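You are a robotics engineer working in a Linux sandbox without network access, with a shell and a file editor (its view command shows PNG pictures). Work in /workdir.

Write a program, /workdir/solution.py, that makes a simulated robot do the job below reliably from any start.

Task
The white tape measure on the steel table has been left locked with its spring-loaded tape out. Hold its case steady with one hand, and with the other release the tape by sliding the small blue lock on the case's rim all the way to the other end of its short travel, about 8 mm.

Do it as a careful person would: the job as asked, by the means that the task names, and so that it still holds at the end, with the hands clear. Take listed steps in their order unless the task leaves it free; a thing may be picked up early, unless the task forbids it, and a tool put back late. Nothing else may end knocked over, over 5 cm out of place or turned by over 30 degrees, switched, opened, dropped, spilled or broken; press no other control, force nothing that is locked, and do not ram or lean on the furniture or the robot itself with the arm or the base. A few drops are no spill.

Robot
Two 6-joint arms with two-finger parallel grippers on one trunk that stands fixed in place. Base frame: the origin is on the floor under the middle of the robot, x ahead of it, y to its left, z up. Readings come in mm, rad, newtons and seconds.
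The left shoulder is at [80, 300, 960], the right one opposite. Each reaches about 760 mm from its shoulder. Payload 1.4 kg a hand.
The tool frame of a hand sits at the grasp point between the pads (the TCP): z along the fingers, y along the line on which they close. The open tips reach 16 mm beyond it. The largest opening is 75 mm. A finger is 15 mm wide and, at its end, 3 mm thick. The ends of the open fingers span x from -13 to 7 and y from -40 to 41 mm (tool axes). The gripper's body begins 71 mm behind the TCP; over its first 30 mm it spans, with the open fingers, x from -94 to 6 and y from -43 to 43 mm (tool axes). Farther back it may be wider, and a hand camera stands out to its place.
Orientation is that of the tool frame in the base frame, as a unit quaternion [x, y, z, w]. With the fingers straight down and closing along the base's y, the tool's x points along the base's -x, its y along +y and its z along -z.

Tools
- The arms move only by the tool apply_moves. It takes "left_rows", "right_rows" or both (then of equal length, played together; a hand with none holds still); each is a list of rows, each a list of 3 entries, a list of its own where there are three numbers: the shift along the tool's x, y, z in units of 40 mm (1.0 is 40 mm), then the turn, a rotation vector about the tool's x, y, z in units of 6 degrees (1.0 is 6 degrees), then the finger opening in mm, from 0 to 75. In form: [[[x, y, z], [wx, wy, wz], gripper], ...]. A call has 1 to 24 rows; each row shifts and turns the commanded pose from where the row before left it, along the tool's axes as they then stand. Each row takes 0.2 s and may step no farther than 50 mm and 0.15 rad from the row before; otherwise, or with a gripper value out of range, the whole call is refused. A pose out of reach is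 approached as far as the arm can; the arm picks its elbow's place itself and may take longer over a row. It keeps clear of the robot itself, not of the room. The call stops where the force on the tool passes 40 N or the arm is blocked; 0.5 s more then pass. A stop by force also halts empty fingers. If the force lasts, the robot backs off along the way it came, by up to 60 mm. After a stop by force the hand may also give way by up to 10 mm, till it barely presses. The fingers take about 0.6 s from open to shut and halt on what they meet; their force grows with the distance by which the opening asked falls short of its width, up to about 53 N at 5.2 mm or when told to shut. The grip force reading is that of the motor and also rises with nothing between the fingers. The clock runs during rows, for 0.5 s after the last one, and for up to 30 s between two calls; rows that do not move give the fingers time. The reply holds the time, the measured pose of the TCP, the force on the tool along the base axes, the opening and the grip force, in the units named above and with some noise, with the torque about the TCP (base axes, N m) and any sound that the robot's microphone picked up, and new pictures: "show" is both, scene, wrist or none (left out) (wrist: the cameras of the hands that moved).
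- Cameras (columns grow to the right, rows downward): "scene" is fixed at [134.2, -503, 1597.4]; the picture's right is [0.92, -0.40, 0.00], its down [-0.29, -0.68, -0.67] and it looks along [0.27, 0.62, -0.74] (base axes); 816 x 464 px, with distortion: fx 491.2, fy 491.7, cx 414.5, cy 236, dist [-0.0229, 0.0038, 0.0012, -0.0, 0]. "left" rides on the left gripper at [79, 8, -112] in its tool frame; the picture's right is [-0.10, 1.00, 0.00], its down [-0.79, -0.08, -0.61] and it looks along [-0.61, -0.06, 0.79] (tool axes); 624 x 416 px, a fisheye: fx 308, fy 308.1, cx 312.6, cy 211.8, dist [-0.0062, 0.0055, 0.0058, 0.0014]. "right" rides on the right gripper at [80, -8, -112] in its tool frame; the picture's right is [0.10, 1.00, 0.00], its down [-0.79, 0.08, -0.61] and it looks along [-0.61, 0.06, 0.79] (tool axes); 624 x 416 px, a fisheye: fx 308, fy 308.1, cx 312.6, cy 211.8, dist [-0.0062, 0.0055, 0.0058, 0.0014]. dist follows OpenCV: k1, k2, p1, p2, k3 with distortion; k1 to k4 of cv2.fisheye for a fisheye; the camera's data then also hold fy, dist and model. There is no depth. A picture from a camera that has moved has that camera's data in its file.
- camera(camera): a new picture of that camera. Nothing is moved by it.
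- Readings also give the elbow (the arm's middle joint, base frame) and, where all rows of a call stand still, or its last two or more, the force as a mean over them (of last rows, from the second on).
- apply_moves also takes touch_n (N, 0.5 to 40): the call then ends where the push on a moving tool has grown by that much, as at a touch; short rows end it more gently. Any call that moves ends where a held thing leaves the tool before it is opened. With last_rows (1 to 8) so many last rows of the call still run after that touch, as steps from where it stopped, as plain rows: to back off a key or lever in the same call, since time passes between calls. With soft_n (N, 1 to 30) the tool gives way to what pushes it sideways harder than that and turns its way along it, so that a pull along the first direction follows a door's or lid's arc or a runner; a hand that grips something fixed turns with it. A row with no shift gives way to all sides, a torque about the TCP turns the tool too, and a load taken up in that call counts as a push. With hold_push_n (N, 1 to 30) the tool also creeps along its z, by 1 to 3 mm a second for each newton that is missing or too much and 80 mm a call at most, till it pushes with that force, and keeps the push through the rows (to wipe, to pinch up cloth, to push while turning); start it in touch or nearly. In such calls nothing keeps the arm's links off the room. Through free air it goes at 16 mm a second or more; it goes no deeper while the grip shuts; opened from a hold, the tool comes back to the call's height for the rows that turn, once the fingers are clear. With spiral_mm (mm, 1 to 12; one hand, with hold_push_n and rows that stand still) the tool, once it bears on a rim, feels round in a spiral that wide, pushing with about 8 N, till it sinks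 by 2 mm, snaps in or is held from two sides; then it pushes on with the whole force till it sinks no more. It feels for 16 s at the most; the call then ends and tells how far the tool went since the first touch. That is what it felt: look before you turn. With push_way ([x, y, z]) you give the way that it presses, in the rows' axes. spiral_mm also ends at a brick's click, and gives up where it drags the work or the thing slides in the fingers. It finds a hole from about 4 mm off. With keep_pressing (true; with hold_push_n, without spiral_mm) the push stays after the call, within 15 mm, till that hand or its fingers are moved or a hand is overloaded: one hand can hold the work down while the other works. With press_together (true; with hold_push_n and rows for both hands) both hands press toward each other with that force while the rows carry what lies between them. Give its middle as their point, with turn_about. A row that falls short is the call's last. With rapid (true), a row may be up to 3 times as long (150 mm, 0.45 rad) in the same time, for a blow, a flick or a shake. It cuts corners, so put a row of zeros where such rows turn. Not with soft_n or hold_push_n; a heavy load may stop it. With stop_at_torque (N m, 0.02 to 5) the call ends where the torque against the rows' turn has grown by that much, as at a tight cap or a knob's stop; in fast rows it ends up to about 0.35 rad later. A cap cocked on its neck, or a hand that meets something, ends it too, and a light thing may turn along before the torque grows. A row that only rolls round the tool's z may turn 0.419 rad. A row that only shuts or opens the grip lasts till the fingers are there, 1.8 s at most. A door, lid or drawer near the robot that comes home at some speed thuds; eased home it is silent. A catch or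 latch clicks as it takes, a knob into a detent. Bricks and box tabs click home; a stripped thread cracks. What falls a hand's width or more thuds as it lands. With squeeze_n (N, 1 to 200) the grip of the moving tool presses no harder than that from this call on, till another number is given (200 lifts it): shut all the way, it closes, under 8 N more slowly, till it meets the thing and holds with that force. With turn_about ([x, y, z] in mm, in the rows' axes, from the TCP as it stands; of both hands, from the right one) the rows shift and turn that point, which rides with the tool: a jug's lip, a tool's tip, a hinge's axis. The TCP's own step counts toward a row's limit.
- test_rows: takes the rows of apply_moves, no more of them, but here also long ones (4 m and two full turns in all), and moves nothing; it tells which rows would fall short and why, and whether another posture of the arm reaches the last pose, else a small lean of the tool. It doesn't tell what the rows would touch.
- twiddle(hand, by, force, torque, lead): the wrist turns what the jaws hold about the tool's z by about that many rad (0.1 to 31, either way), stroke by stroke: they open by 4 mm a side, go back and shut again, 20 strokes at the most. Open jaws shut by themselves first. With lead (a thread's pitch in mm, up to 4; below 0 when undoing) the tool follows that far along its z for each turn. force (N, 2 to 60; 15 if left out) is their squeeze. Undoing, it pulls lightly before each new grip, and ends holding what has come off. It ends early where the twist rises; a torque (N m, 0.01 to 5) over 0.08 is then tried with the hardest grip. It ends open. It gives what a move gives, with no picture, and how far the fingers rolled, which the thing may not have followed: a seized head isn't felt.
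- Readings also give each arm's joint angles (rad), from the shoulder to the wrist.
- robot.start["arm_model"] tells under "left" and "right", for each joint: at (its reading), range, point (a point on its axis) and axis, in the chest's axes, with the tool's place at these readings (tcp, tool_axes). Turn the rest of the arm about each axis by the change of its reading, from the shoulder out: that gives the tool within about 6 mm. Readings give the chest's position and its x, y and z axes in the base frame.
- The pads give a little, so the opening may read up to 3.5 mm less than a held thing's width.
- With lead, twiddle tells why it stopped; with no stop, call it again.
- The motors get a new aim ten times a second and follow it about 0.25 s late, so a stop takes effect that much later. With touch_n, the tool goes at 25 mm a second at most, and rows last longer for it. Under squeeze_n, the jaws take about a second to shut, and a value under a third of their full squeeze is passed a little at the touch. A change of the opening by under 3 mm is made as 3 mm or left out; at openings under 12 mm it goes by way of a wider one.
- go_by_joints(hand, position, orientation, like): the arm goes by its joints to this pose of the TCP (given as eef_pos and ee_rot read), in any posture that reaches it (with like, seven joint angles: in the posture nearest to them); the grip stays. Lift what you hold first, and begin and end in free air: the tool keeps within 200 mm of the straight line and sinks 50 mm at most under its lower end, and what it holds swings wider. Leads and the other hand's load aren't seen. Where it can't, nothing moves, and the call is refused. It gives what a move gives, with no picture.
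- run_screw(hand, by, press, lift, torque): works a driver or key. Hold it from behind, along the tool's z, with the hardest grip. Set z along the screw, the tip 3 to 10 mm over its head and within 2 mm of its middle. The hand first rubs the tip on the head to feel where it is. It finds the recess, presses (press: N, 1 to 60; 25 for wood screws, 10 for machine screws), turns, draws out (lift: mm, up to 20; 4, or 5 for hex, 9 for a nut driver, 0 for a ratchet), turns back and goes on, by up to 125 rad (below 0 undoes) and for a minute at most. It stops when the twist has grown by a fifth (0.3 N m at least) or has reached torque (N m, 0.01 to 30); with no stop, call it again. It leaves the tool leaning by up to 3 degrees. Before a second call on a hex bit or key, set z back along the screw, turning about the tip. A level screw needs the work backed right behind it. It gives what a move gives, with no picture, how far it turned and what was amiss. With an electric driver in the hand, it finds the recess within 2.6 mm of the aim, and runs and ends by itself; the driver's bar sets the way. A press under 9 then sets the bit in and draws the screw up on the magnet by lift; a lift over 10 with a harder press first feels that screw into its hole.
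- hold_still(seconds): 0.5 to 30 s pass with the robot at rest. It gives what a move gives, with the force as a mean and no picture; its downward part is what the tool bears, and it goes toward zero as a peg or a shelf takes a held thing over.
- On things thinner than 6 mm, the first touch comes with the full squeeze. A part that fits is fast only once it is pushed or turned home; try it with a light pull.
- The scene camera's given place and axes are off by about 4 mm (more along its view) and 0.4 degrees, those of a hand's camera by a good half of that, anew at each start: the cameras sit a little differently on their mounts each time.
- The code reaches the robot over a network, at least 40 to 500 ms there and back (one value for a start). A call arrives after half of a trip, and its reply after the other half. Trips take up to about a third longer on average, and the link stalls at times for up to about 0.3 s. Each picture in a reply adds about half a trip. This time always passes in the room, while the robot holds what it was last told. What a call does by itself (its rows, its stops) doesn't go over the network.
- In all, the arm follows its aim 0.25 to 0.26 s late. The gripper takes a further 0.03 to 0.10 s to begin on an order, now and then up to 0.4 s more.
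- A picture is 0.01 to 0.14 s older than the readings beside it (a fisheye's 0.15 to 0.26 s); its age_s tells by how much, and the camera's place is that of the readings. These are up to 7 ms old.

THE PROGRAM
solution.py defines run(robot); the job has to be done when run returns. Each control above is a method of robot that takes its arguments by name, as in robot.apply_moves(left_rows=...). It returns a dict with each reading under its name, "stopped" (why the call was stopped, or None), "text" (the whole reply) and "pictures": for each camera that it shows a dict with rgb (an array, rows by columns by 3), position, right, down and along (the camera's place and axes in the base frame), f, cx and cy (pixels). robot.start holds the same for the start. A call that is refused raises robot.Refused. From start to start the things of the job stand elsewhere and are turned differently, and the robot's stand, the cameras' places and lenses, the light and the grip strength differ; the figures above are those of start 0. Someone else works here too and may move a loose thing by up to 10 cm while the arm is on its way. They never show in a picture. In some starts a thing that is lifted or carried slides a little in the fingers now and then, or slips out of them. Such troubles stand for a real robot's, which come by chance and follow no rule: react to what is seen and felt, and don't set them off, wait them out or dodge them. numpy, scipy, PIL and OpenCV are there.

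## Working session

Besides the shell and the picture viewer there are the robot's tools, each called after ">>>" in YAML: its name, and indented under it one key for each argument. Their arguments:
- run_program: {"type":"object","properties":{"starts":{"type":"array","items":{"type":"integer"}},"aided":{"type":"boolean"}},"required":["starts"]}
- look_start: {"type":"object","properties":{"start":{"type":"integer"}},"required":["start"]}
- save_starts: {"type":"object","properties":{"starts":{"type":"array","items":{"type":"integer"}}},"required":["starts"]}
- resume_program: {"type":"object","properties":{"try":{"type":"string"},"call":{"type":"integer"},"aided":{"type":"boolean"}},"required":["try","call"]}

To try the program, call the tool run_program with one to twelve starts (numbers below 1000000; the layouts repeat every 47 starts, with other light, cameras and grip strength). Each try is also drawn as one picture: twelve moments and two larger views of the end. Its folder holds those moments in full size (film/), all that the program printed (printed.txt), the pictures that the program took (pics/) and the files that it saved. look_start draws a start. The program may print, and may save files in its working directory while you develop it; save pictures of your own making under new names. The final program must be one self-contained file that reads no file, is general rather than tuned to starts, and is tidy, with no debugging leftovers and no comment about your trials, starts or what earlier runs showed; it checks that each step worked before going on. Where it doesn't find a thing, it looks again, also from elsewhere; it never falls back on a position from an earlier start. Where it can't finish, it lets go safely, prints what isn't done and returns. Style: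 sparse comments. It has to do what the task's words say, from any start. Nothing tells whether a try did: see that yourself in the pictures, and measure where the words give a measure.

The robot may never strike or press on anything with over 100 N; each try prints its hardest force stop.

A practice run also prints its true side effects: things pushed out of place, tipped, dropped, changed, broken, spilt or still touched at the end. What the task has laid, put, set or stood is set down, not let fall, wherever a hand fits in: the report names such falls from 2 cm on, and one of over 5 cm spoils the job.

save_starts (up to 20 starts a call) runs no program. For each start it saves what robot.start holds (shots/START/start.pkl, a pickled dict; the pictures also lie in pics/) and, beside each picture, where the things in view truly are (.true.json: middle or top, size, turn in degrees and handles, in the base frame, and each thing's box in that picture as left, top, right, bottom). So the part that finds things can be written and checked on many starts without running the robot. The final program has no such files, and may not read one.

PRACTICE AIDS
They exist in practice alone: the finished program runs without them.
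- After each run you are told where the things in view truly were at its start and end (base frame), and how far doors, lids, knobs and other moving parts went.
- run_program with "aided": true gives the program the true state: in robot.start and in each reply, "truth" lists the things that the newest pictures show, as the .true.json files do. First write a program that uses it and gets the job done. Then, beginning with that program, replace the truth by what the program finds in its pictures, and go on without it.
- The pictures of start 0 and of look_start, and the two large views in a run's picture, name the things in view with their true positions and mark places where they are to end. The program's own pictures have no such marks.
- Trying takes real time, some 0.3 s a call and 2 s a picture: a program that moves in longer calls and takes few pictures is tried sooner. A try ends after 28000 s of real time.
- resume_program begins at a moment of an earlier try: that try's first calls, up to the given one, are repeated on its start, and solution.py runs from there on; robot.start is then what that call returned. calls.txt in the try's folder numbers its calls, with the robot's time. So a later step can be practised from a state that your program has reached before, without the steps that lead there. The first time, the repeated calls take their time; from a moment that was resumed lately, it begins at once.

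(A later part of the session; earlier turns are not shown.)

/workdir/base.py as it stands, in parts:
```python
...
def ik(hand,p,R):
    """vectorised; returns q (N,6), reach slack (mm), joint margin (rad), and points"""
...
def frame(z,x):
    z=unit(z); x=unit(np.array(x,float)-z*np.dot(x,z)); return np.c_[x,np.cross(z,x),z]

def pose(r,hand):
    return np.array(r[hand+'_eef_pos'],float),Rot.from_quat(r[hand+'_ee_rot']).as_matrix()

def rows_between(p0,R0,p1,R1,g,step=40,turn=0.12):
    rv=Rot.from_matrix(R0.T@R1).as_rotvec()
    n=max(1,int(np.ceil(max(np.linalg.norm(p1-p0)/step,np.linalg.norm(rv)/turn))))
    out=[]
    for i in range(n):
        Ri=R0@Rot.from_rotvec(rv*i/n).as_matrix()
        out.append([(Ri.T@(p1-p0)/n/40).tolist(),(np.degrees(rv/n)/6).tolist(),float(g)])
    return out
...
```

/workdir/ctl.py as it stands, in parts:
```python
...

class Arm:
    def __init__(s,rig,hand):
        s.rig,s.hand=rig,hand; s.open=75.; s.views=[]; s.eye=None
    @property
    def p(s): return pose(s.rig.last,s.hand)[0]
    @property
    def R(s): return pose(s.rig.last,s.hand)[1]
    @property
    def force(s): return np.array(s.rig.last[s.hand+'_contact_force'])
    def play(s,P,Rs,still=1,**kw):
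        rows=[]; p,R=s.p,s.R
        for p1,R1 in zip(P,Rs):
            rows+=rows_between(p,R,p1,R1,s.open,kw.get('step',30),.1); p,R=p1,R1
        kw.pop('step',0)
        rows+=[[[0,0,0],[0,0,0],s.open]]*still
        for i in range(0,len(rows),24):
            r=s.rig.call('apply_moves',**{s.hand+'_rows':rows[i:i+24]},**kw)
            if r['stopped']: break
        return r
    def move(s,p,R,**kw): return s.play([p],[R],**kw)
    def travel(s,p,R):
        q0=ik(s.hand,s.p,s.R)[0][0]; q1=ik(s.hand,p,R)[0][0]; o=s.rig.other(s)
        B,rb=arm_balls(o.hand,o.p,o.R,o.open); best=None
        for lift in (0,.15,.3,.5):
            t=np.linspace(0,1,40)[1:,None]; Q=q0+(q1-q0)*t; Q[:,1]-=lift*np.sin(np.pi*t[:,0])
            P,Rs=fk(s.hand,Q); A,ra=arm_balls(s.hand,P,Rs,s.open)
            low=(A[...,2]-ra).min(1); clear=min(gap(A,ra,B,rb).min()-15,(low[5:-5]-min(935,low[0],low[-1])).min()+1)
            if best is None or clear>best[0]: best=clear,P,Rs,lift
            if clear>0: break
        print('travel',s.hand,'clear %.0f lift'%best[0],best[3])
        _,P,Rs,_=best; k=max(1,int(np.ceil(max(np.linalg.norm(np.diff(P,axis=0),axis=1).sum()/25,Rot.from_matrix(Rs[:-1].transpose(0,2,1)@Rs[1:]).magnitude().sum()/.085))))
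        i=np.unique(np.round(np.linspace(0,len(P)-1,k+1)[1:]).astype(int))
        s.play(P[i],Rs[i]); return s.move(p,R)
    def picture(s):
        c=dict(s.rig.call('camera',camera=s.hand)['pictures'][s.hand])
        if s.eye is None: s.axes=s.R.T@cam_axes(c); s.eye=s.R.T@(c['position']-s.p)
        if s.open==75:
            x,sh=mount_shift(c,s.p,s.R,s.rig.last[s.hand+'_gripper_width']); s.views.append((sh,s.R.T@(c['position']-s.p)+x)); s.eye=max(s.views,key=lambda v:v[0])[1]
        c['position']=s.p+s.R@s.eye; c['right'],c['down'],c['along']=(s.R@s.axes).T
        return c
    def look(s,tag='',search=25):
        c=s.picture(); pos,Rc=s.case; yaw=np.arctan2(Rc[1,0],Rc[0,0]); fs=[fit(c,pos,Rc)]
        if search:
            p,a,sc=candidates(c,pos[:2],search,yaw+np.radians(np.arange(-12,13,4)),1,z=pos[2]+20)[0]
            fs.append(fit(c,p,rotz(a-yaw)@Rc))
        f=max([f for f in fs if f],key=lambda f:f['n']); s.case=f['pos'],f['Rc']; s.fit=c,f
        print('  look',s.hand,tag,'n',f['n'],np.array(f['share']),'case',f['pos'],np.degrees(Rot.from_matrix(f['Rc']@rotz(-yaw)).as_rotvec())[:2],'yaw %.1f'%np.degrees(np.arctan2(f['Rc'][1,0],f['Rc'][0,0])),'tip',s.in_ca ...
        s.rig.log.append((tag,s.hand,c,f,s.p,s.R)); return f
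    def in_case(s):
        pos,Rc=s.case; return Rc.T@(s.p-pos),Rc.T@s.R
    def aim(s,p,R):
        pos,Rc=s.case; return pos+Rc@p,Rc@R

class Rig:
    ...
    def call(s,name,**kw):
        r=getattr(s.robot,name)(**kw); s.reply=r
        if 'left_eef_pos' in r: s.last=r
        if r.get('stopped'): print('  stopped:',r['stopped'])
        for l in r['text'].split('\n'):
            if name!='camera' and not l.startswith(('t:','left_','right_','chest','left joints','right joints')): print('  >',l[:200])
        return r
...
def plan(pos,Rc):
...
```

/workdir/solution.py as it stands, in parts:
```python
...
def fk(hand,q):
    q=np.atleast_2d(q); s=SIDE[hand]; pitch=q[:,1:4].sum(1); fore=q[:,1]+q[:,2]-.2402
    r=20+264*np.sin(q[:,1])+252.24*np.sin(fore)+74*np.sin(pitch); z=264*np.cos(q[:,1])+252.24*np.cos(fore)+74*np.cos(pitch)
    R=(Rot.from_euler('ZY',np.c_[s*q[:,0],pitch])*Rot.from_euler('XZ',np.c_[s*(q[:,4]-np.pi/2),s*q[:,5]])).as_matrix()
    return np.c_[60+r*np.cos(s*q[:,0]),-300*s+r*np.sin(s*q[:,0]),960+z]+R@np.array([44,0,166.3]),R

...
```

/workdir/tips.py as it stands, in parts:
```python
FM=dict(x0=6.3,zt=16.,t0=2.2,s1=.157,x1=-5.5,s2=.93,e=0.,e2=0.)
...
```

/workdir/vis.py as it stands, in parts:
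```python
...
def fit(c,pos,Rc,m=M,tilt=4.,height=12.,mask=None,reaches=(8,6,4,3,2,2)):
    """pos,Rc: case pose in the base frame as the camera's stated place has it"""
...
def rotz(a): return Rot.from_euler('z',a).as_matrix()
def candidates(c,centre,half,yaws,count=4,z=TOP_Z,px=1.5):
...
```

View /workdir/view/a.png

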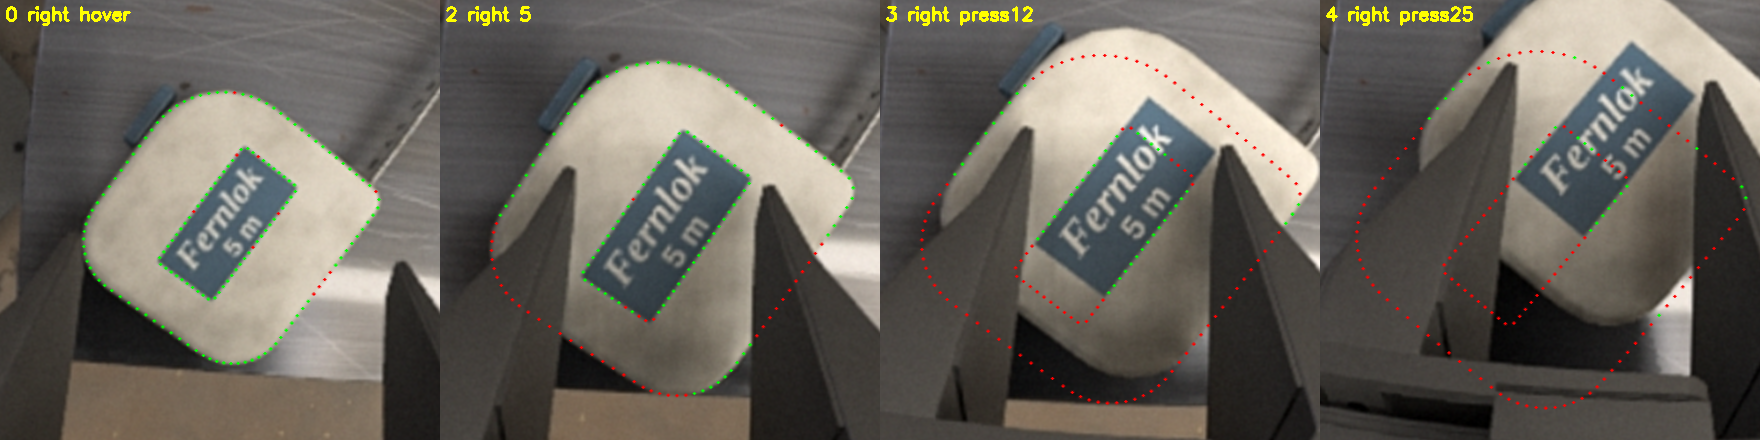

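```bash
cd /workdir; cat > e4.py <<'E'
def run(robot):
    LOG=[]; h='left'
    up=[[[0,0,-0.5],[0,0,0],0]]*4+[[[0,0,0],[0,0,0],0]]
    robot.apply_moves(left_rows=up,right_rows=up)
    for p,R in ((np.array([600,200,905.]),frame((.6,-.1,-.8),(-1,0,0))),(np.array([560,150,905.]),frame((.4,-.55,-.75),(-.7,-.7,0))),(np.array([560,200,905.]),frame((.55,.3,-.75),(0,1,0)))):
        robot.go_by_joints(hand=h,position=(p+[0,0,50]).tolist(),orientation=Rot.from_matrix(R).as_quat().tolist())
        cp=p+[0,0,50]
        for d in [[0,0,-50],[0,0,-10],[0,0,-10],[0,0,-10],[0,0,-10],[0,0,-10],[-10,0,-10],[-10,0,-10],[-10,0,-10],[0,10,0],[0,10,0],[0,-20,0],[0,-20,0],[0,0,0],[15,10,20],[15,10,20],[0,0,40],[0,0,50]]:
            r=robot.apply_moves(left_rows=rows_between(cp,R,cp+d,R,0,10)+[[[0,0,0],[0,0,0],0]]*3); cp=cp+d
            LOG.append((cp,R,r)); q=np.delete(r['left_joint angles'],2)
            extra=[l for l in r['text'].split('\n') if not l.startswith(('t:','left_','right_','chest','left joints','right joints'))]
            print(cp,r['left_eef_pos'],np.round(ik(h,cp,R)[0][0]-q,3).tolist(),r['left_contact_force'],r['left_ft_torque'],r['stopped'],extra)
    pickle.dump(LOG,open('log.pkl','wb'))
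E
cat base.py vis.py tips.py plan.py ctl.py e4.py > solution.py; python3 -c "
from solution import *
for p,R in ((np.array([600,200,905.]),frame((.6,-.1,-.8),(-1,0,0))),(np.array([560,150,905.]),frame((.4,-.55,-.75),(-.7,-.7,0))),(np.array([560,200,905.]),frame((.55,.3,-.75),(0,1,0)))): print(ik('left',p+[0,0,50],R))"
```

```text
(array([[0.17, 0.68, 1.1 , 0.71, 1.57, 0.21]]), array([47.45]), array([0.83]))
(array([[0.07, 0.66, 1.28, 0.68, 1.03, 0.96]]), array([67.79]), array([0.85]))
(array([[ 0.44,  0.63,  1.33,  0.73,  2.11, -1.16]]), array([74.55]), array([0.81]))
```

>>> run_program:
  starts: [15]

```text
start 15: the program ran to its end; ended at 104 s after 58 calls; force stops 0; side effects: none; picture: runs/008_start15/film.png
truly, at the start (base frame, mm): second tape measure middle [491.0, -78.0, 885.0], turned 59.0 degrees; second tape lock slider middle [462.0, -44.0, 885.0], slid to 8.0 (shut 0.0, open 8.0); second fourth tape length middle [543.0, -55.0, 885.0], slid to 35.5 (shut 0.0, open 220.0); second tape hook middle [579.0, 0.0, 885.0], slid to 90.5 (shut 0.0, open 275.0)
truly, at the end (base frame, mm): second tape measure middle [491.0, -78.0, 885.0], turned 59.0 degrees; second tape lock slider middle [462.0, -44.0, 885.0], slid to 8.0 (shut 0.0, open 8.0); second tape hook middle [579.0, 0.0, 885.0], slid to 90.5 (shut 0.0, open 275.0); second fourth tape length middle [543.0, -55.0, 885.0], slid to 35.5 (shut 0.0, open 220.0)
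truly, parts that move: second tape lock slider slides from 0 (shut) to 8 (open) mm: 8 at the start, 8 to 8 on the way, 8 at the end; second fourth tape length slides from 0 (shut) to 220 (open) mm: 35.5 at the start, 35.5 to 35.5 on the way, 35.5 at the end; second tape hook slides from 0 (shut) to 275 (open) mm: 90.5 at the start, 90.5 to 90.5 on the way, 90.5 at the end
-0.04, -0.02, -0.05] None []
[560. 150. 955.] [558.6, 150.7, 945.4] [0.003, -0.013, -0.013, 0.008, 0.008, 0.001] [0.3, 0.2, -2.3] [-0.06, -0.02, 0.01] None []
[560. 200. 905.] [561.0, 199.2, 910.3] [0.001, 0.01, 0.006, -0.005, 0.006, -0.005] [-0.3, -0.1, 1.8] [-0.07, 0.06, -0.02] None []
[560. 200. 895.] [561.3, 198.9, 901.0] [0.001, 0.011, 0.008, -0.008, 0.006, -0.003] [0.3, 0.3, 1.2] [-0.04, 0.06, -0.04] None []
[560. 200. 885.] [561.1, 198.8, 890.1] [0.001, 0.009, 0.007, -0.007, 0.006, -0.005] [-0.4, 0.0, 2.2] [-0.05, 0.04, 0.02] None []
[560. 200. 875.] [561.3, 199.1, 880.4] [0.001, 0.011, 0.005, -0.006, 0.006, -0.003] [-0.1, -0.8, 2.2] [-0.04, 0.05, 0.03] None []
[560. 200. 865.] [561.9, 199.5, 878.4] [-0.0, 0.022, 0.012, -0.016, -0.006, -0.003] [-0.1, -2.1, 4.3] [-0.1, 0.12, -0.07] None []
[560. 200. 855.] [561.9, 199.6, 877.7] [-0.006, 0.037, 0.014, -0.025, -0.027, -0.005] [-3.0, -0.8, 7.5] [-0.01, 0.09, -0.03] None []
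[550. 200. 845.] [561.0, 198.5, 876.0] [-0.009, 0.035, 0.023, 0.015, -0.063, 0.005] [-0.1, -3.4, 7.2] [-0.07, 0.05, -0.02] None []
[540. 200. 835.] [560.3, 198.0, 875.3] [-0.004, 0.037, 0.039, 0.042, -0.078, 0.013] [1.4, -2.1, 7.2] [-0.03, 0.03, -0.06] None []
[530. 200. 825.] [559.3, 196.5, 874.4] [-0.001, 0.043, 0.043, 0.082, -0.087, 0.023] [3.2, -2.6, 8.0] [-0.05, -0.04, -0.07] None []
[530. 210. 825.] [559.2, 198.9, 874.2] [-0.015, 0.042, 0.042, 0.096, -0.082, 0.018] [1.5, -3.7, 9.0] [0.03, -0.16, 0.05] None []
[530. 220. 825.] [559.5, 200.1, 873.7] [-0.027, 0.046, 0.039, 0.103, -0.061, 0.014] [1.4, -5.6, 8.3] [-0.01, -0.13, 0.01] None []
[530. 200. 825.] [558.8, 196.0, 874.2] [0.002, 0.056, 0.029, 0.096, -0.066, 0.028] [-2.4, 2.0, 8.6] [-0.08, -0.07, -0.06] None []
[530. 180. 825.] [558.7, 193.5, 874.7] [0.028, 0.052, 0.024, 0.085, -0.101, 0.034] [-0.5, 5.2, 7.2] [-0.06, -0.14, -0.07] None []
[530. 180. 825.] [558.7, 193.5, 874.7] [0.028, 0.052, 0.026, 0.085, -0.101, 0.034] [0.5, 6.2, 6.9] [-0.06, -0.11, -0.05] None []
[545. 190. 845.] [559.8, 194.8, 876.0] [0.006, 0.035, 0.01, 0.049, -0.069, 0.01] [-3.3, 3.2, 3.5] [0.03, -0.15, 0.07] None []
[560. 200. 865.] [561.7, 199.4, 878.1] [-0.006, 0.023, -0.004, 0.011, -0.025, -0.001] [-7.2, 3.0, 1.7] [0.02, -0.09, 0.05] None []
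[560. 200. 905.] [558.2, 200.1, 897.6] [-0.004, -0.015, -0.006, 0.004, -0.011, -0.0] [1.7, -0.4, -2.4] [0.05, -0.09, 0.02] None []
[560. 200. 955.] [559.1, 200.0, 946.6] [-0.002, -0.016, -0.008, 0.006, -0.009, -0.0] [-0.5, -0.2, -2.4] [0.05, -0.03, 0.02] None []
```

```bash
cd /workdir; cat > t5.py <<'E'
from solution import *
L=pickle.load(open('runs/008_start15/log.pkl','rb')); h='left'
def jac(h,q):
    p,R=fk(h,np.vstack([q,q+1e-5*np.eye(6)]))
    return np.vstack([(p[1:]-p[0]).T/1e-5/1000,Rot.from_matrix(R[1:]@R[0].T).as_rotvec().T/1e-5])
D,T=[],[]
for cp,R,r in L:
    q=np.delete(r['left_joint angles'],2); d=ik(h,cp,R)[0][0]-q
    tau=-jac(h,q).T@np.r_[r['left_contact_force'],r['left_ft_torque']]
    D.append(d); T.append(tau); 
    if len(D)<=20: print(cp,r['left_eef_pos'],np.round(d,3).tolist(),tau,r['left_contact_force'])
D,T=np.array(D),np.array(T)
for j in range(6):
    k=np.polyfit(D[:,j],T[:,j],1); print(j,k,np.std(T[:,j]-np.polyval(k,D[:,j])))
E
python3 t5.py
```

```text
[600. 200. 905.] [600.8, 200.6, 912.8] [0.001, 0.013, 0.006, -0.006, -0.002, 0.004] [ 0.18  0.76  0.41  0.05 -0.08  0.04] [-0.4, 0.4, 1.5]
[600. 200. 895.] [601.0, 200.5, 901.8] [-0.001, 0.009, 0.006, -0.006, -0.002, 0.004] [ 0.    0.71  0.5   0.12 -0.01  0.03] [0.2, 0.0, 1.5]
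[600. 200. 885.] [601.3, 200.3, 892.0] [-0.001, 0.008, 0.009, -0.009, -0.002, 0.004] [ 0.32  0.94  0.73  0.26 -0.11 -0.01] [0.6, 0.4, 1.8]
[600. 200. 875.] [601.7, 199.9, 882.1] [-0.001, 0.008, 0.011, -0.009, -0.002, 0.004] [ 0.28 -0.06 -0.15 -0.15 -0.12  0.06] [-0.3, 0.6, 0.1]
[600. 200. 865.] [602.5, 200.1, 877.8] [-0.001, 0.014, 0.02, -0.021, -0.002, 0.004] [-0.3   2.7   1.85  0.63  0.1  -0.07] [0.0, -0.6, 5.0]
[600. 200. 855.] [602.5, 200.2, 877.3] [-0.001, 0.03, 0.029, -0.039, -0.002, 0.004] [-0.2   4.13  2.74  0.8   0.06 -0.05] [-0.1, -0.4, 8.0]
[590. 200. 845.] [601.6, 199.2, 876.3] [0.001, 0.039, 0.037, -0.015, -0.0, 0.007] [ 0.57  4.92  3.33  1.12 -0.14  0.05] [0.0, 1.1, 9.3]
[580. 200. 835.] [600.7, 198.9, 875.7] [0.005, 0.047, 0.037, 0.018, 0.0, 0.008] [ 0.64  5.07  3.25  1.04 -0.12  0.03] [-0.9, 1.4, 9.8]
[570. 200. 825.] [600.0, 198.9, 874.5] [0.007, 0.053, 0.047, 0.043, 0.001, 0.006] [ 1.08  5.55  3.71  1.31 -0.23  0.07] [-0.4, 2.2, 10.7]
[570. 210. 825.] [600.2, 202.0, 874.6] [-0.006, 0.055, 0.038, 0.061, -0.004, -0.009] [-0.7   5.38  3.49  1.22  0.24 -0.12] [-1.5, -1.1, 10.4]
[570. 220. 825.] [600.5, 203.8, 874.3] [-0.014, 0.052, 0.04, 0.07, 0.021, -0.017] [-0.82  4.88  3.53  1.38  0.31 -0.21] [0.1, -1.7, 9.2]
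[570. 200. 825.] [600.1, 199.2, 874.2] [0.012, 0.06, 0.026, 0.072, 0.012, 0.002] [ 1.02  4.66  1.73  0.21 -0.16  0.09] [-6.3, 3.2, 9.6]
[570. 180. 825.] [599.7, 196.2, 874.8] [0.027, 0.067, 0.024, 0.052, -0.039, 0.019] [ 1.27  4.76  1.36 -0.14 -0.39  0.18] [-7.9, 4.0, 10.1]
[570. 180. 825.] [599.8, 196.2, 874.8] [0.027, 0.067, 0.024, 0.052, -0.041, 0.019] [ 1.57  4.58  1.17 -0.23 -0.45  0.18] [-8.1, 4.6, 9.8]
[585. 190. 845.] [600.8, 197.5, 876.1] [0.006, 0.05, 0.003, 0.039, -0.039, 0.004] [ 0.5   1.79 -0.48 -0.86 -0.24  0.03] [-7.3, 2.1, 4.3]
[600. 200. 865.] [602.6, 200.9, 877.7] [-0.001, 0.026, -0.005, 0.007, -0.015, -0.001] [-0.14  0.35 -1.24 -1.15  0.04 -0.04] [-6.6, 0.8, 1.5]
[600. 200. 905.] [598.6, 200.8, 896.0] [-0.001, -0.012, -0.008, 0.008, -0.008, -0.001] [-0.22 -1.4  -0.82 -0.15  0.01  0.01] [0.4, -0.5, -2.8]
[600. 200. 955.] [599.4, 200.5, 942.9] [-0.001, -0.016, -0.014, 0.012, -0.006, -0.001] [-0.1  -0.75 -0.66 -0.28 -0.02  0.01] [-0.8, -0.1, -1.5]
[560. 150. 905.] [561.4, 149.6, 911.1] [-0.002, 0.01, 0.011, -0.01, -0.008, 0.006] [-0.67  1.04  0.71  0.17  0.3  -0.1 ] [0.1, -1.4, 2.2]
[560. 150. 895.] [560.6, 150.0, 901.8] [-0.002, 0.014, 0.008, -0.012, -0.008, 0.006] [-0.21  0.88  0.77  0.26  0.15 -0.1 ] [0.9, -0.7, 1.8]
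0 [87.97 -0.02] 0.5463625249291357
1 [81.52  0.04] 0.878990855782049
2 [87.6  -0.13] 0.4455595449899987
3 [8.19 0.14] 0.605514843902332
4 [ 8.08 -0.03] 0.3145945642562211
5 [ 8.6  -0.01] 0.1087254857619747
```

```bash
cd /workdir; cat >> t5.py <<'E'
print()
K=np.array([80,80,80,10,10,10.])
for (cp,R,r),tau in list(zip(L,T))[:36]:
    q=np.delete(r['left_joint angles'],2); p,Rm=pose(r,h); pe,Re=fk(h,q+tau/K); pq,Rq=fk(h,q)
    print('cmd-meas',cp-p,np.degrees(Rot.from_matrix(R@Rm.T).as_rotvec()).round(1),'eff-meas',(pe[0]-pq[0]).round(0),np.degrees(Rot.from_matrix(Re[0]@Rq[0].T).as_rotvec()).round(1),'fk-meas',(pq[0]-p).round(1),r['left_contact_force'])
E
python3 t5.py | tail -36
```

```text
cmd-meas [-0.8 -0.6 -7.8] [-0.1  0.6  0.1] eff-meas [-3. -2. -7.] [-0.3  1.2 -0.2] fk-meas [0.2 0.3 0.2] [-0.4, 0.4, 1.5]
cmd-meas [-1.  -0.5 -6.8] [-0.2  0.6  0.1] eff-meas [-5.  0. -8.] [0.1 1.5 0.1] fk-meas [-0.1 -0.7 -0.4] [0.2, 0.0, 1.5]
cmd-meas [-1.3 -0.3 -7. ] [-0.2  0.6  0.1] eff-meas [-10.  -2. -12.] [-0.   2.7 -0.7] fk-meas [-0.2 -0.6 -0.3] [0.6, 0.4, 1.8]
cmd-meas [-1.7  0.1 -7.1] [-0.1  0.6  0.1] eff-meas [ 3. -5.  3.] [-0.9 -0.9 -0.3] fk-meas [-0.  -0.3 -0.1] [-0.3, 0.6, 0.1]
cmd-meas [ -2.5  -0.1 -12.8] [-0.2  0.9  0.1] eff-meas [-23.   8. -32.] [1.8 6.7 0.2] fk-meas [-0.1 -0.6 -0.3] [0.0, -0.6, 5.0]
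cmd-meas [ -2.5  -0.2 -22.3] [-0.   1.1 -0. ] eff-meas [-33.   8. -46.] [2.  9.3 0.1] fk-meas [ 0.1 -0.7 -0.6] [-0.1, -0.4, 8.0]
cmd-meas [-11.6   0.8 -31.3] [0.4 3.4 0.1] eff-meas [-45.   2. -56.] [ 1.3 12.3 -0.6] fk-meas [ 0.  -0.1  0.4] [0.0, 1.1, 9.3]
cmd-meas [-20.7   1.1 -40.7] [0.8 5.9 0.1] eff-meas [-43.   1. -58.] [ 1.4 11.9 -0.8] fk-meas [-0.1  0.6 -0.7] [-0.9, 1.4, 9.8]
cmd-meas [-30.    1.1 -49.5] [ 1.3  8.1 -0. ] eff-meas [-53.  -2. -66.] [ 1.2 14.1 -1.3] fk-meas [-0.1 -0.3 -0.3] [-0.4, 2.2, 10.7]
cmd-meas [-30.2   8.  -49.6] [ 1.6  8.7 -0.2] eff-meas [-46.  17. -64.] [ 3.6 13.   0.9] fk-meas [-0.1  0.2 -0.3] [-1.5, -1.1, 10.4]
cmd-meas [-30.5  16.2 -49.3] [2.8 8.8 0.8] eff-meas [-48.  18. -63.] [ 4.1 13.4  0.8] fk-meas [0.3 0.1 0.6] [0.1, -1.7, 9.2]
cmd-meas [-30.1   0.8 -49.2] [ 1.9  8.9 -0.1] eff-meas [-19.  -7. -41.] [-0.   5.9 -1. ] fk-meas [0.  0.1 0. ] [-6.3, 3.2, 9.6]
cmd-meas [-29.7 -16.2 -49.8] [-0.7  8.4 -2.3] eff-meas [-12. -14. -35.] [-1.6  3.9 -1.7] fk-meas [-0.1 -0.1 -0.6] [-7.9, 4.0, 10.1]
cmd-meas [-29.8 -16.2 -49.8] [-0.7  8.4 -2.3] eff-meas [ -9. -17. -32.] [-2.   3.2 -2.2] fk-meas [-0.1  0.2 -0.6] [-8.1, 4.6, 9.8]
cmd-meas [-15.8  -7.5 -31.1] [-0.9  5.5 -1.7] eff-meas [ 15. -11.   2.] [-1.8 -3.7 -1.2] fk-meas [ 0.1 -0.3  1. ] [-7.3, 2.1, 4.3]
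cmd-meas [ -2.6  -0.9 -12.7] [-0.3  1.7 -0.5] eff-meas [28. -3. 18.] [-0.9 -7.2  0.1] fk-meas [0.2 0.5 0.3] [-6.6, 0.8, 1.5]
cmd-meas [ 1.4 -0.8  9. ] [-0.4 -0.7 -0.3] eff-meas [ 7.  0. 15.] [-0.4 -2.4  0.2] fk-meas [0.5 0.1 0.3] [0.4, -0.5, -2.8]
cmd-meas [ 0.6 -0.5 12.1] [-0.4 -1.  -0.1] eff-meas [ 8. -1. 11.] [-0.6 -2.5  0. ] fk-meas [ 0.  -0.  -0.3] [-0.8, -0.1, -1.5]
cmd-meas [-1.4  0.4 -6.1] [-0.5  0.8  0.1] eff-meas [ -3.   9. -14.] [1.9 1.8 0.9] fk-meas [0.1 0.4 0.5] [0.1, -1.4, 2.2]
cmd-meas [-0.6  0.  -6.8] [-0.5  0.8  0.1] eff-meas [ -7.   4. -12.] [1.1 2.3 0.1] fk-meas [0.2 0.1 0.5] [0.9, -0.7, 1.8]
cmd-meas [-1.3  0.4 -6.8] [-0.5  0.8  0.1] eff-meas [ -0.   7. -10.] [1.6 0.8 0.9] fk-meas [0.2 0.4 0.1] [-0.4, -0.9, 2.0]
cmd-meas [-0.7 -0.3 -6.4] [-0.5  0.8  0.1] eff-meas [ -3.   3. -10.] [1.2 1.  0.2] fk-meas [ 0.1 -0.2 -0.4] [-0.1, -0.2, 2.0]
cmd-meas [-1.6  0.5 -9.2] [-0.3  1.   0.2] eff-meas [-10.   2. -20.] [ 1.7  2.9 -0.2] fk-meas [-0.3  0.1  0.3] [0.2, 0.4, 3.9]
cmd-meas [ -1.2   1.2 -18.6] [0.6 1.4 0.6] eff-meas [ -5.   6. -25.] [2.9 2.1 0.8] fk-meas [0.1 0.2 0.1] [-2.2, 1.0, 5.8]
cmd-meas [-10.7   1.5 -27.1] [2.1 3.8 0.8] eff-meas [-29.  -3. -36.] [ 1.9  8.  -1. ] fk-meas [0.4 0.1 0.3] [1.5, 2.1, 6.2]
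cmd-meas [-20.1   1.4 -35.7] [2.6 6.2 0.8] eff-meas [-42.  -5. -45.] [ 1.8 11.3 -1.6] fk-meas [ 0.2 -0.3  0.5] [3.2, 2.1, 7.0]
cmd-meas [-29.7   1.6 -44.4] [3.1 8.9 0.5] eff-meas [-44.  -2. -53.] [ 2.7 12.5 -0.6] fk-meas [ 0.  -0.   0.6] [2.0, 2.1, 8.3]
cmd-meas [-29.9   8.3 -44.4] [2.9 9.2 0.8] eff-meas [-34.  11. -49.] [ 3.9 10.2  0.6] fk-meas [0.2 0.1 0. ] [2.6, -1.4, 6.9]
cmd-meas [-28.5  15.5 -44.1] [3.  9.7 1.5] eff-meas [-28.  15. -41.] [3.5 9.1 1.3] fk-meas [-0.  -0.5  0.3] [3.6, -3.6, 4.7]
cmd-meas [-28.   -0.2 -44.3] [3.8 8.7 0.5] eff-meas [-49. -11. -50.] [ 1.6 13.2 -2. ] fk-meas [0.3 0.  0.4] [2.9, 4.2, 7.7]
cmd-meas [-28.3 -17.6 -44.8] [ 3.6  7.2 -1.2] eff-meas [-46. -29. -46.] [ 0.1 11.  -4. ] fk-meas [-0.2  0.4  0.3] [-1.5, 10.7, 10.1]
cmd-meas [-28.3 -17.6 -44.8] [ 3.6  7.2 -1.2] eff-meas [-42. -31. -43.] [ 0.   9.8 -4.2] fk-meas [-0.2  0.4  0.3] [-2.3, 11.4, 9.9]
cmd-meas [-13.6  -8.2 -26.8] [ 1.6  4.2 -0.9] eff-meas [  8.   4. -18.] [ 3.1 -0.8  1.9] fk-meas [-0.2  0.5  0.1] [-6.1, 3.3, 6.0]
cmd-meas [ 0.   0.5 -9. ] [0.8 0.9 0.1] eff-meas [29. 12.  9.] [ 2.2 -6.5  3. ] fk-meas [-0.4  0.2  0.2] [-6.3, 0.0, 1.1]
cmd-meas [ 3.3 -0.7  8.6] [ 0.4 -1.1  0.2] eff-meas [ 6. -5. 16.] [-1.7 -2.5 -0.3] fk-meas [ 0.2 -0.2 -0.1] [-0.4, 0.6, -2.6]
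cmd-meas [ 1.4 -0.7  9.6] [ 0.2 -1.  -0. ] eff-meas [ 2. -4. 13.] [-1.4 -1.6 -0.6] fk-meas [-0.1 -0.   0.6] [0.3, 0.2, -2.3]
```

```bash
cd /workdir; python3 - <<'E'
s=open('ctl.py').read()
i=s.index("    def play(s,"); j=s.index("    def travel")
s=s[:i]+'''    @property
    def q(s): return ik(s.hand,s.p,s.R)[0][0]
    def rows(s,Q,step=25):
        rows=[]; p,R=s.cmd
        for q in np.atleast_2d(Q):
            q0=ik(s.hand,p,R)[0][0]; P,Rs=fk(s.hand,np.linspace(q0,q,21))
            n=int(max(np.linalg.norm(np.diff(P,axis=0),axis=1).sum()/step,Rot.from_matrix(Rs[:-1].transpose(0,2,1)@Rs[1:]).magnitude().sum()/.09))+1
            for p1,R1 in zip(*fk(s.hand,np.linspace(q0,q,n+1)[1:])):
                rows+=rows_between(p,R,p1,R1,s.open,45,.14); p,R=p1,R1
        s.cmd=p,R
        return rows
    def play(s,Q,still=1,step=25,**kw):
        rows=s.rows(Q,step)+[[[0,0,0],[0,0,0],s.open]]*still
        for i in range(0,len(rows),24):
            r=s.rig.call('apply_moves',**{s.hand+'_rows':rows[i:i+24]},**kw)
            if r['stopped']: s.cmd=s.p,s.R; break
        return r
    def lag(s): return ik(s.hand,*s.cmd)[0][0]-s.q
    def move(s,p,R,tol=1.,tries=3,**kw):
        q=ik(s.hand,p,R)[0][0]
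        for k in range(tries):
            e=q-s.q; way=np.where(abs(e)>.0015,np.sign(e),0)
            s.play(q+np.where(way>0,s.drag[1],np.where(way<0,s.drag[0],s.drag.mean(0))),**kw)
            d=s.lag(); went=(e-(q-s.q))*way>.002
            for j in np.flatnonzero(went): s.drag[int(way[j]>0),j]=np.clip(d[j],-.025,.025)
            err=s.p+s.R@TIP-p-R@TIP; print('   move',k,'err',err,'lag',np.round(d,3).tolist())
            if np.linalg.norm(err)<tol: break
    def spring(s,q,point,F):
        p,R=fk(s.hand,np.vstack([q,q+1e-5*np.eye(6)])); x=p+R@point
        return (x[1:]-x[0])/1e-2@F/STIFF
'''+s[j:]
s=s.replace("s.open=75.; s.views=[]; s.eye=None","s.open=75.; s.views=[]; s.eye=None; s.cmd=s.p,s.R; s.drag=np.outer([-1,1],[.002,.011,.009,.007,.006,.003])")
s=s.replace("class Arm:","STIFF=np.array([80,80,80,10,10,10.])\nclass Arm:")
s=s.replace("best=clear,P,Rs,lift","best=clear,Q,Rs,lift")
i=s.index("        _,P,Rs,_=best"); j=s.index("    def picture")
s=s[:i]+"        s.play(best[1][[4,9,14,19,24,29,34,38]],step=35); s.move(p,R,tol=3,tries=1)\n"+s[j:]
s=s.replace("def look(s,tag='',search=25)","def look(s,tag='',search=20)")
open('ctl.py','w').write(s)
E
cat > e3.py <<'E'
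FM.update({'x0': 6.3, 'zt': 16, 't0': 2.72, 's1': 0.178, 'x1': -6, 's2': 0.91, 'e': 0.285, 'e2': 0.033})
def run(robot):
    rig=Rig(robot)
    try: job(rig)
    finally: pickle.dump(rig.log,open('log.pkl','wb'))
def job(rig):
    L,Rr=rig.arms.values()
    rig.call('apply_moves',**{a.hand+'_rows':(a.rows(ik(a.hand,a.p+[0,0,80],a.R)[0])+[[[0,0,0],[0,0,0],75]]*9)[:6] for a in (L,Rr)})
    c=rig.robot.start['pictures']['scene']; p,a,sc=candidates(c,(560,80),330,np.radians(np.arange(0,360,6)),1)[0]
    f=fit(c,p,rotz(a),tilt=.3,height=.5,reaches=(3,2,2,1.5)); pos,Rc=f['pos'],rotz(np.arctan2(f['Rc'][1,0],f['Rc'][0,0]))
    for a in rig.arms.values(): a.case=pos,Rc; a.picture()
    _,sh,sp,sR,hh,hp,hR,w,info=plan(pos,Rc); print(sh,info); S,H=rig.arms[sh],rig.arms[hh]
    H.travel(*H.aim(hp+[0,0,50],hR)); H.look('hover'); H.open=w
    H.move(*H.aim(hp+[0,0,20],hR),tol=2); H.look('20')
    H.move(*H.aim(hp+[0,0,3],hR)); H.look('3')
    q=ik(hh,*H.aim(hp,hR))[0][0]; lag=H.lag(); down=-H.case[1][:,2]; pt=hR.T@([0,0,20]-hp)
    for n in (4,8,12,16,20,24):
        H.play(q+lag+H.spring(q,pt,down*n),still=2,step=10); print('lag',H.lag().round(3).tolist(),H.p+H.R@pt); H.look('press%d'%n)
    S.travel(*S.aim(sp+[8,8,55],sR)); S.look('hover'); S.open=0
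    S.move(*S.aim(sp+[8,8,25],sR),still=3,tol=2); S.look('25')
    S.move(*S.aim(sp+[6,5,0],sR)); S.look('0')
    S.move(*S.aim(sp+[3,0,0],sR)); S.look('in')
    print('target tip',sp+sR@TIP)
    q=ik(sh,*S.aim(sp,sR))[0][0]; lag=S.drag.mean(0); pt=sR.T@([26,42,0]-sp)
    for n in (1,2,3,4,6,8,10,12,14):
        q=ik(sh,*S.aim([min(S.in_case()[0][0],sp[0]),*sp[1:]],sR))[0][0]
        S.play(q+lag+S.spring(q,pt,S.case[1]@[-n,-.5,0]),still=2,step=8); S.look('push%d'%n)
        if n in(4,8,14): rig.call('camera',camera='scene'); H.look('h')
    S.play(q+lag,step=10); S.look('rel')
    S.move(*S.aim(sp+[8,10,0],sR),tries=1); S.move(*S.aim(sp+[8,10,55],sR),tries=1); S.look('up')
    q=ik(hh,H.p,H.R)[0][0]; H.play(q,step=10); H.move(*H.aim(hp+[0,0,55],hR),tries=1); H.look('up')
E
cat base.py vis.py tips.py plan.py ctl.py e3.py > solution.py
```

```text
(no output)
```

>>> run_program:
  starts: [15]
  aided: true

```text
start 15: the program ran to its end; ended at 83 s after 69 calls; force stops 0; side effects: none; picture: runs/009_start15/film.png
truly, at the start (base frame, mm): second tape measure middle [491.0, -78.0, 885.0], turned 59.0 degrees; second tape lock slider middle [462.0, -44.0, 885.0], slid to 8.0 (shut 0.0, open 8.0); second fourth tape length middle [543.0, -55.0, 885.0], slid to 35.5 (shut 0.0, open 220.0); second tape hook middle [579.0, 0.0, 885.0], slid to 90.5 (shut 0.0, open 275.0)
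truly, at the end (base frame, mm): second tape measure middle [491.0, -82.0, 885.0], turned 65.0 degrees; second tape lock slider middle [455.0, -59.0, 885.0], slid to 0.0 (shut 0.0, open 8.0); second tape hook middle [531.0, -76.0, 885.0], slid to -0.0 (shut 0.0, open 275.0)
truly, parts that move: second tape lock slider slides from 0 (shut) to 8 (open) mm: 8 at the start, -0 to 8 on the way, 0 at the end; second fourth tape length slides from 0 (shut) to 220 (open) mm: 35.5 at the start, -0 to 35.5 on the way, -0 at the end; second tape hook slides from 0 (shut) to 275 (open) mm: 90.5 at the start, -0 to 90.5 on the way, -0 at the end
0.63 -0.39] [491.0, -78.0] 59.0 lock 7.9
  look left push3 n 76 [0.42 0.49 0.42 0.36] case [483.56 -82.71 885.78] [-0.13 -0.36] yaw 54.3 tip [32.54 40.43 -4.97] F [ 1.75  3.73 -1.38] [491.0, -78.0] 59.0 lock 7.9
  look left push4 n 80 [0.43 0.51 0.5  0.36] case [483.14 -83.05 886.04] [-0.3  -0.28] yaw 54.3 tip [32.53 40.14 -4.69] F [ 3.67  2.27 -0.98] [491.0, -78.0] 59.0 lock 7.8
  look right h n 78 [0.53 0.48 0.   0.  ] case [490.2  -83.91 883.19] [1.57 4.72] yaw 56.4 tip [ 4.9   6.26 22.98] F [-1.07  1.85 23.31] [491.0, -78.0] 59.0 lock 7.8
  look left push6 n 77 [0.43 0.48 0.46 0.38] case [482.8  -83.75 886.42] [-0.21 -0.45] yaw 54.6 tip [32.51 40.08 -4.61] F [ 5.94  0.8  -1.3 ] [491.0, -78.0] 59.0 lock 7.7
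  look left push8 n 74 [0.42 0.49 0.36 0.36] case [483.05 -84.49 887.21] [-0.42 -0.42] yaw 54.6 tip [24.78 42.29 -4.24] F [ 8.95 -4.32  0.57] [491.0, -78.0] 59.0 lock -0.0
  look right h n 79 [0.57 0.47 0.   0.  ] case [490.11 -84.03 883.16] [1.51 4.67] yaw 56.4 tip [ 4.9   6.25 23.01] F [-1.77  0.52 23.4 ] [491.0, -78.0] 59.0 lock -0.0
  look left push10 n 75 [0.43 0.48 0.4  0.36] case [481.97 -85.75 887.45] [-0.54 -0.44] yaw 54.1 tip [24.34 42.16 -4.37] F [10.09  0.4  -0.96] [491.0, -78.0] 59.0 lock -0.0
  look left push12 n 74 [0.43 0.49 0.4  0.28] case [481.16 -86.51 887.99] [-0.65 -0.25] yaw 54.2 tip [24.41 42.1  -5.8 ] F [13.79 -3.74 -0.05] [491.0, -78.0] 59.0 lock -0.0
  look left push14 n 23 [0.03 0.35 0.03 0.07] case [468.75 -90.9  905.09] [-2.48 11.26] yaw 67.2 tip [-32.45  59.87 -17.  ] F [-0.28 -0.97 -0.91] [491.0, -82.0] 65.0 lock 0.0
  look right h n 86 [0.72 0.45 0.   0.  ] case [489.46 -87.49 883.06] [2.93 4.  ] yaw 62.9 tip [ 7.46  6.42 23.08] F [-1.84  1.7  24.06] [491.0, -82.0] 65.0 lock 0.0
  look left rel n 80 [0.45 0.46 0.5  0.42] case [486.56 -85.54 886.16] [-0.19 -0.66] yaw 61.6 tip [20.23 46.12 -5.03] F [-1.01  2.31 -1.37] [491.0, -82.0] 65.0 lock 0.0
   move 0 err [-2.46 -1.6  -1.88] lag [-0.006, -0.012, 0.006, -0.006, 0.005, 0.003]
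   move 0 err [ 0.59 -0.   -0.28] lag [-0.005, -0.018, 0.004, -0.01, 0.001, 0.001]
  look left up n 73 [0.4  0.39 0.52 0.5 ] case [486.06 -84.03 885.19] [-0.21 -0.3 ] yaw 61.6 tip [38.75 49.42 53.77] F [-2.31 -0.34 -1.  ] [491.0, -82.0] 65.0 lock 0.0
   move 0 err [-1.06 -0.45 -0.51] lag [-0.001, 0.013, -0.014, 0.009, 0.0, -0.008]
  look right up n 133 [0.98 0.77 0.   0.  ] case [491.5  -82.77 892.24] [3.03 3.42] yaw 62.4 tip [-0.92  1.51 68.34] F [-2.4   5.53 -1.59] [491.0, -82.0] 65.0 lock 0.0
```

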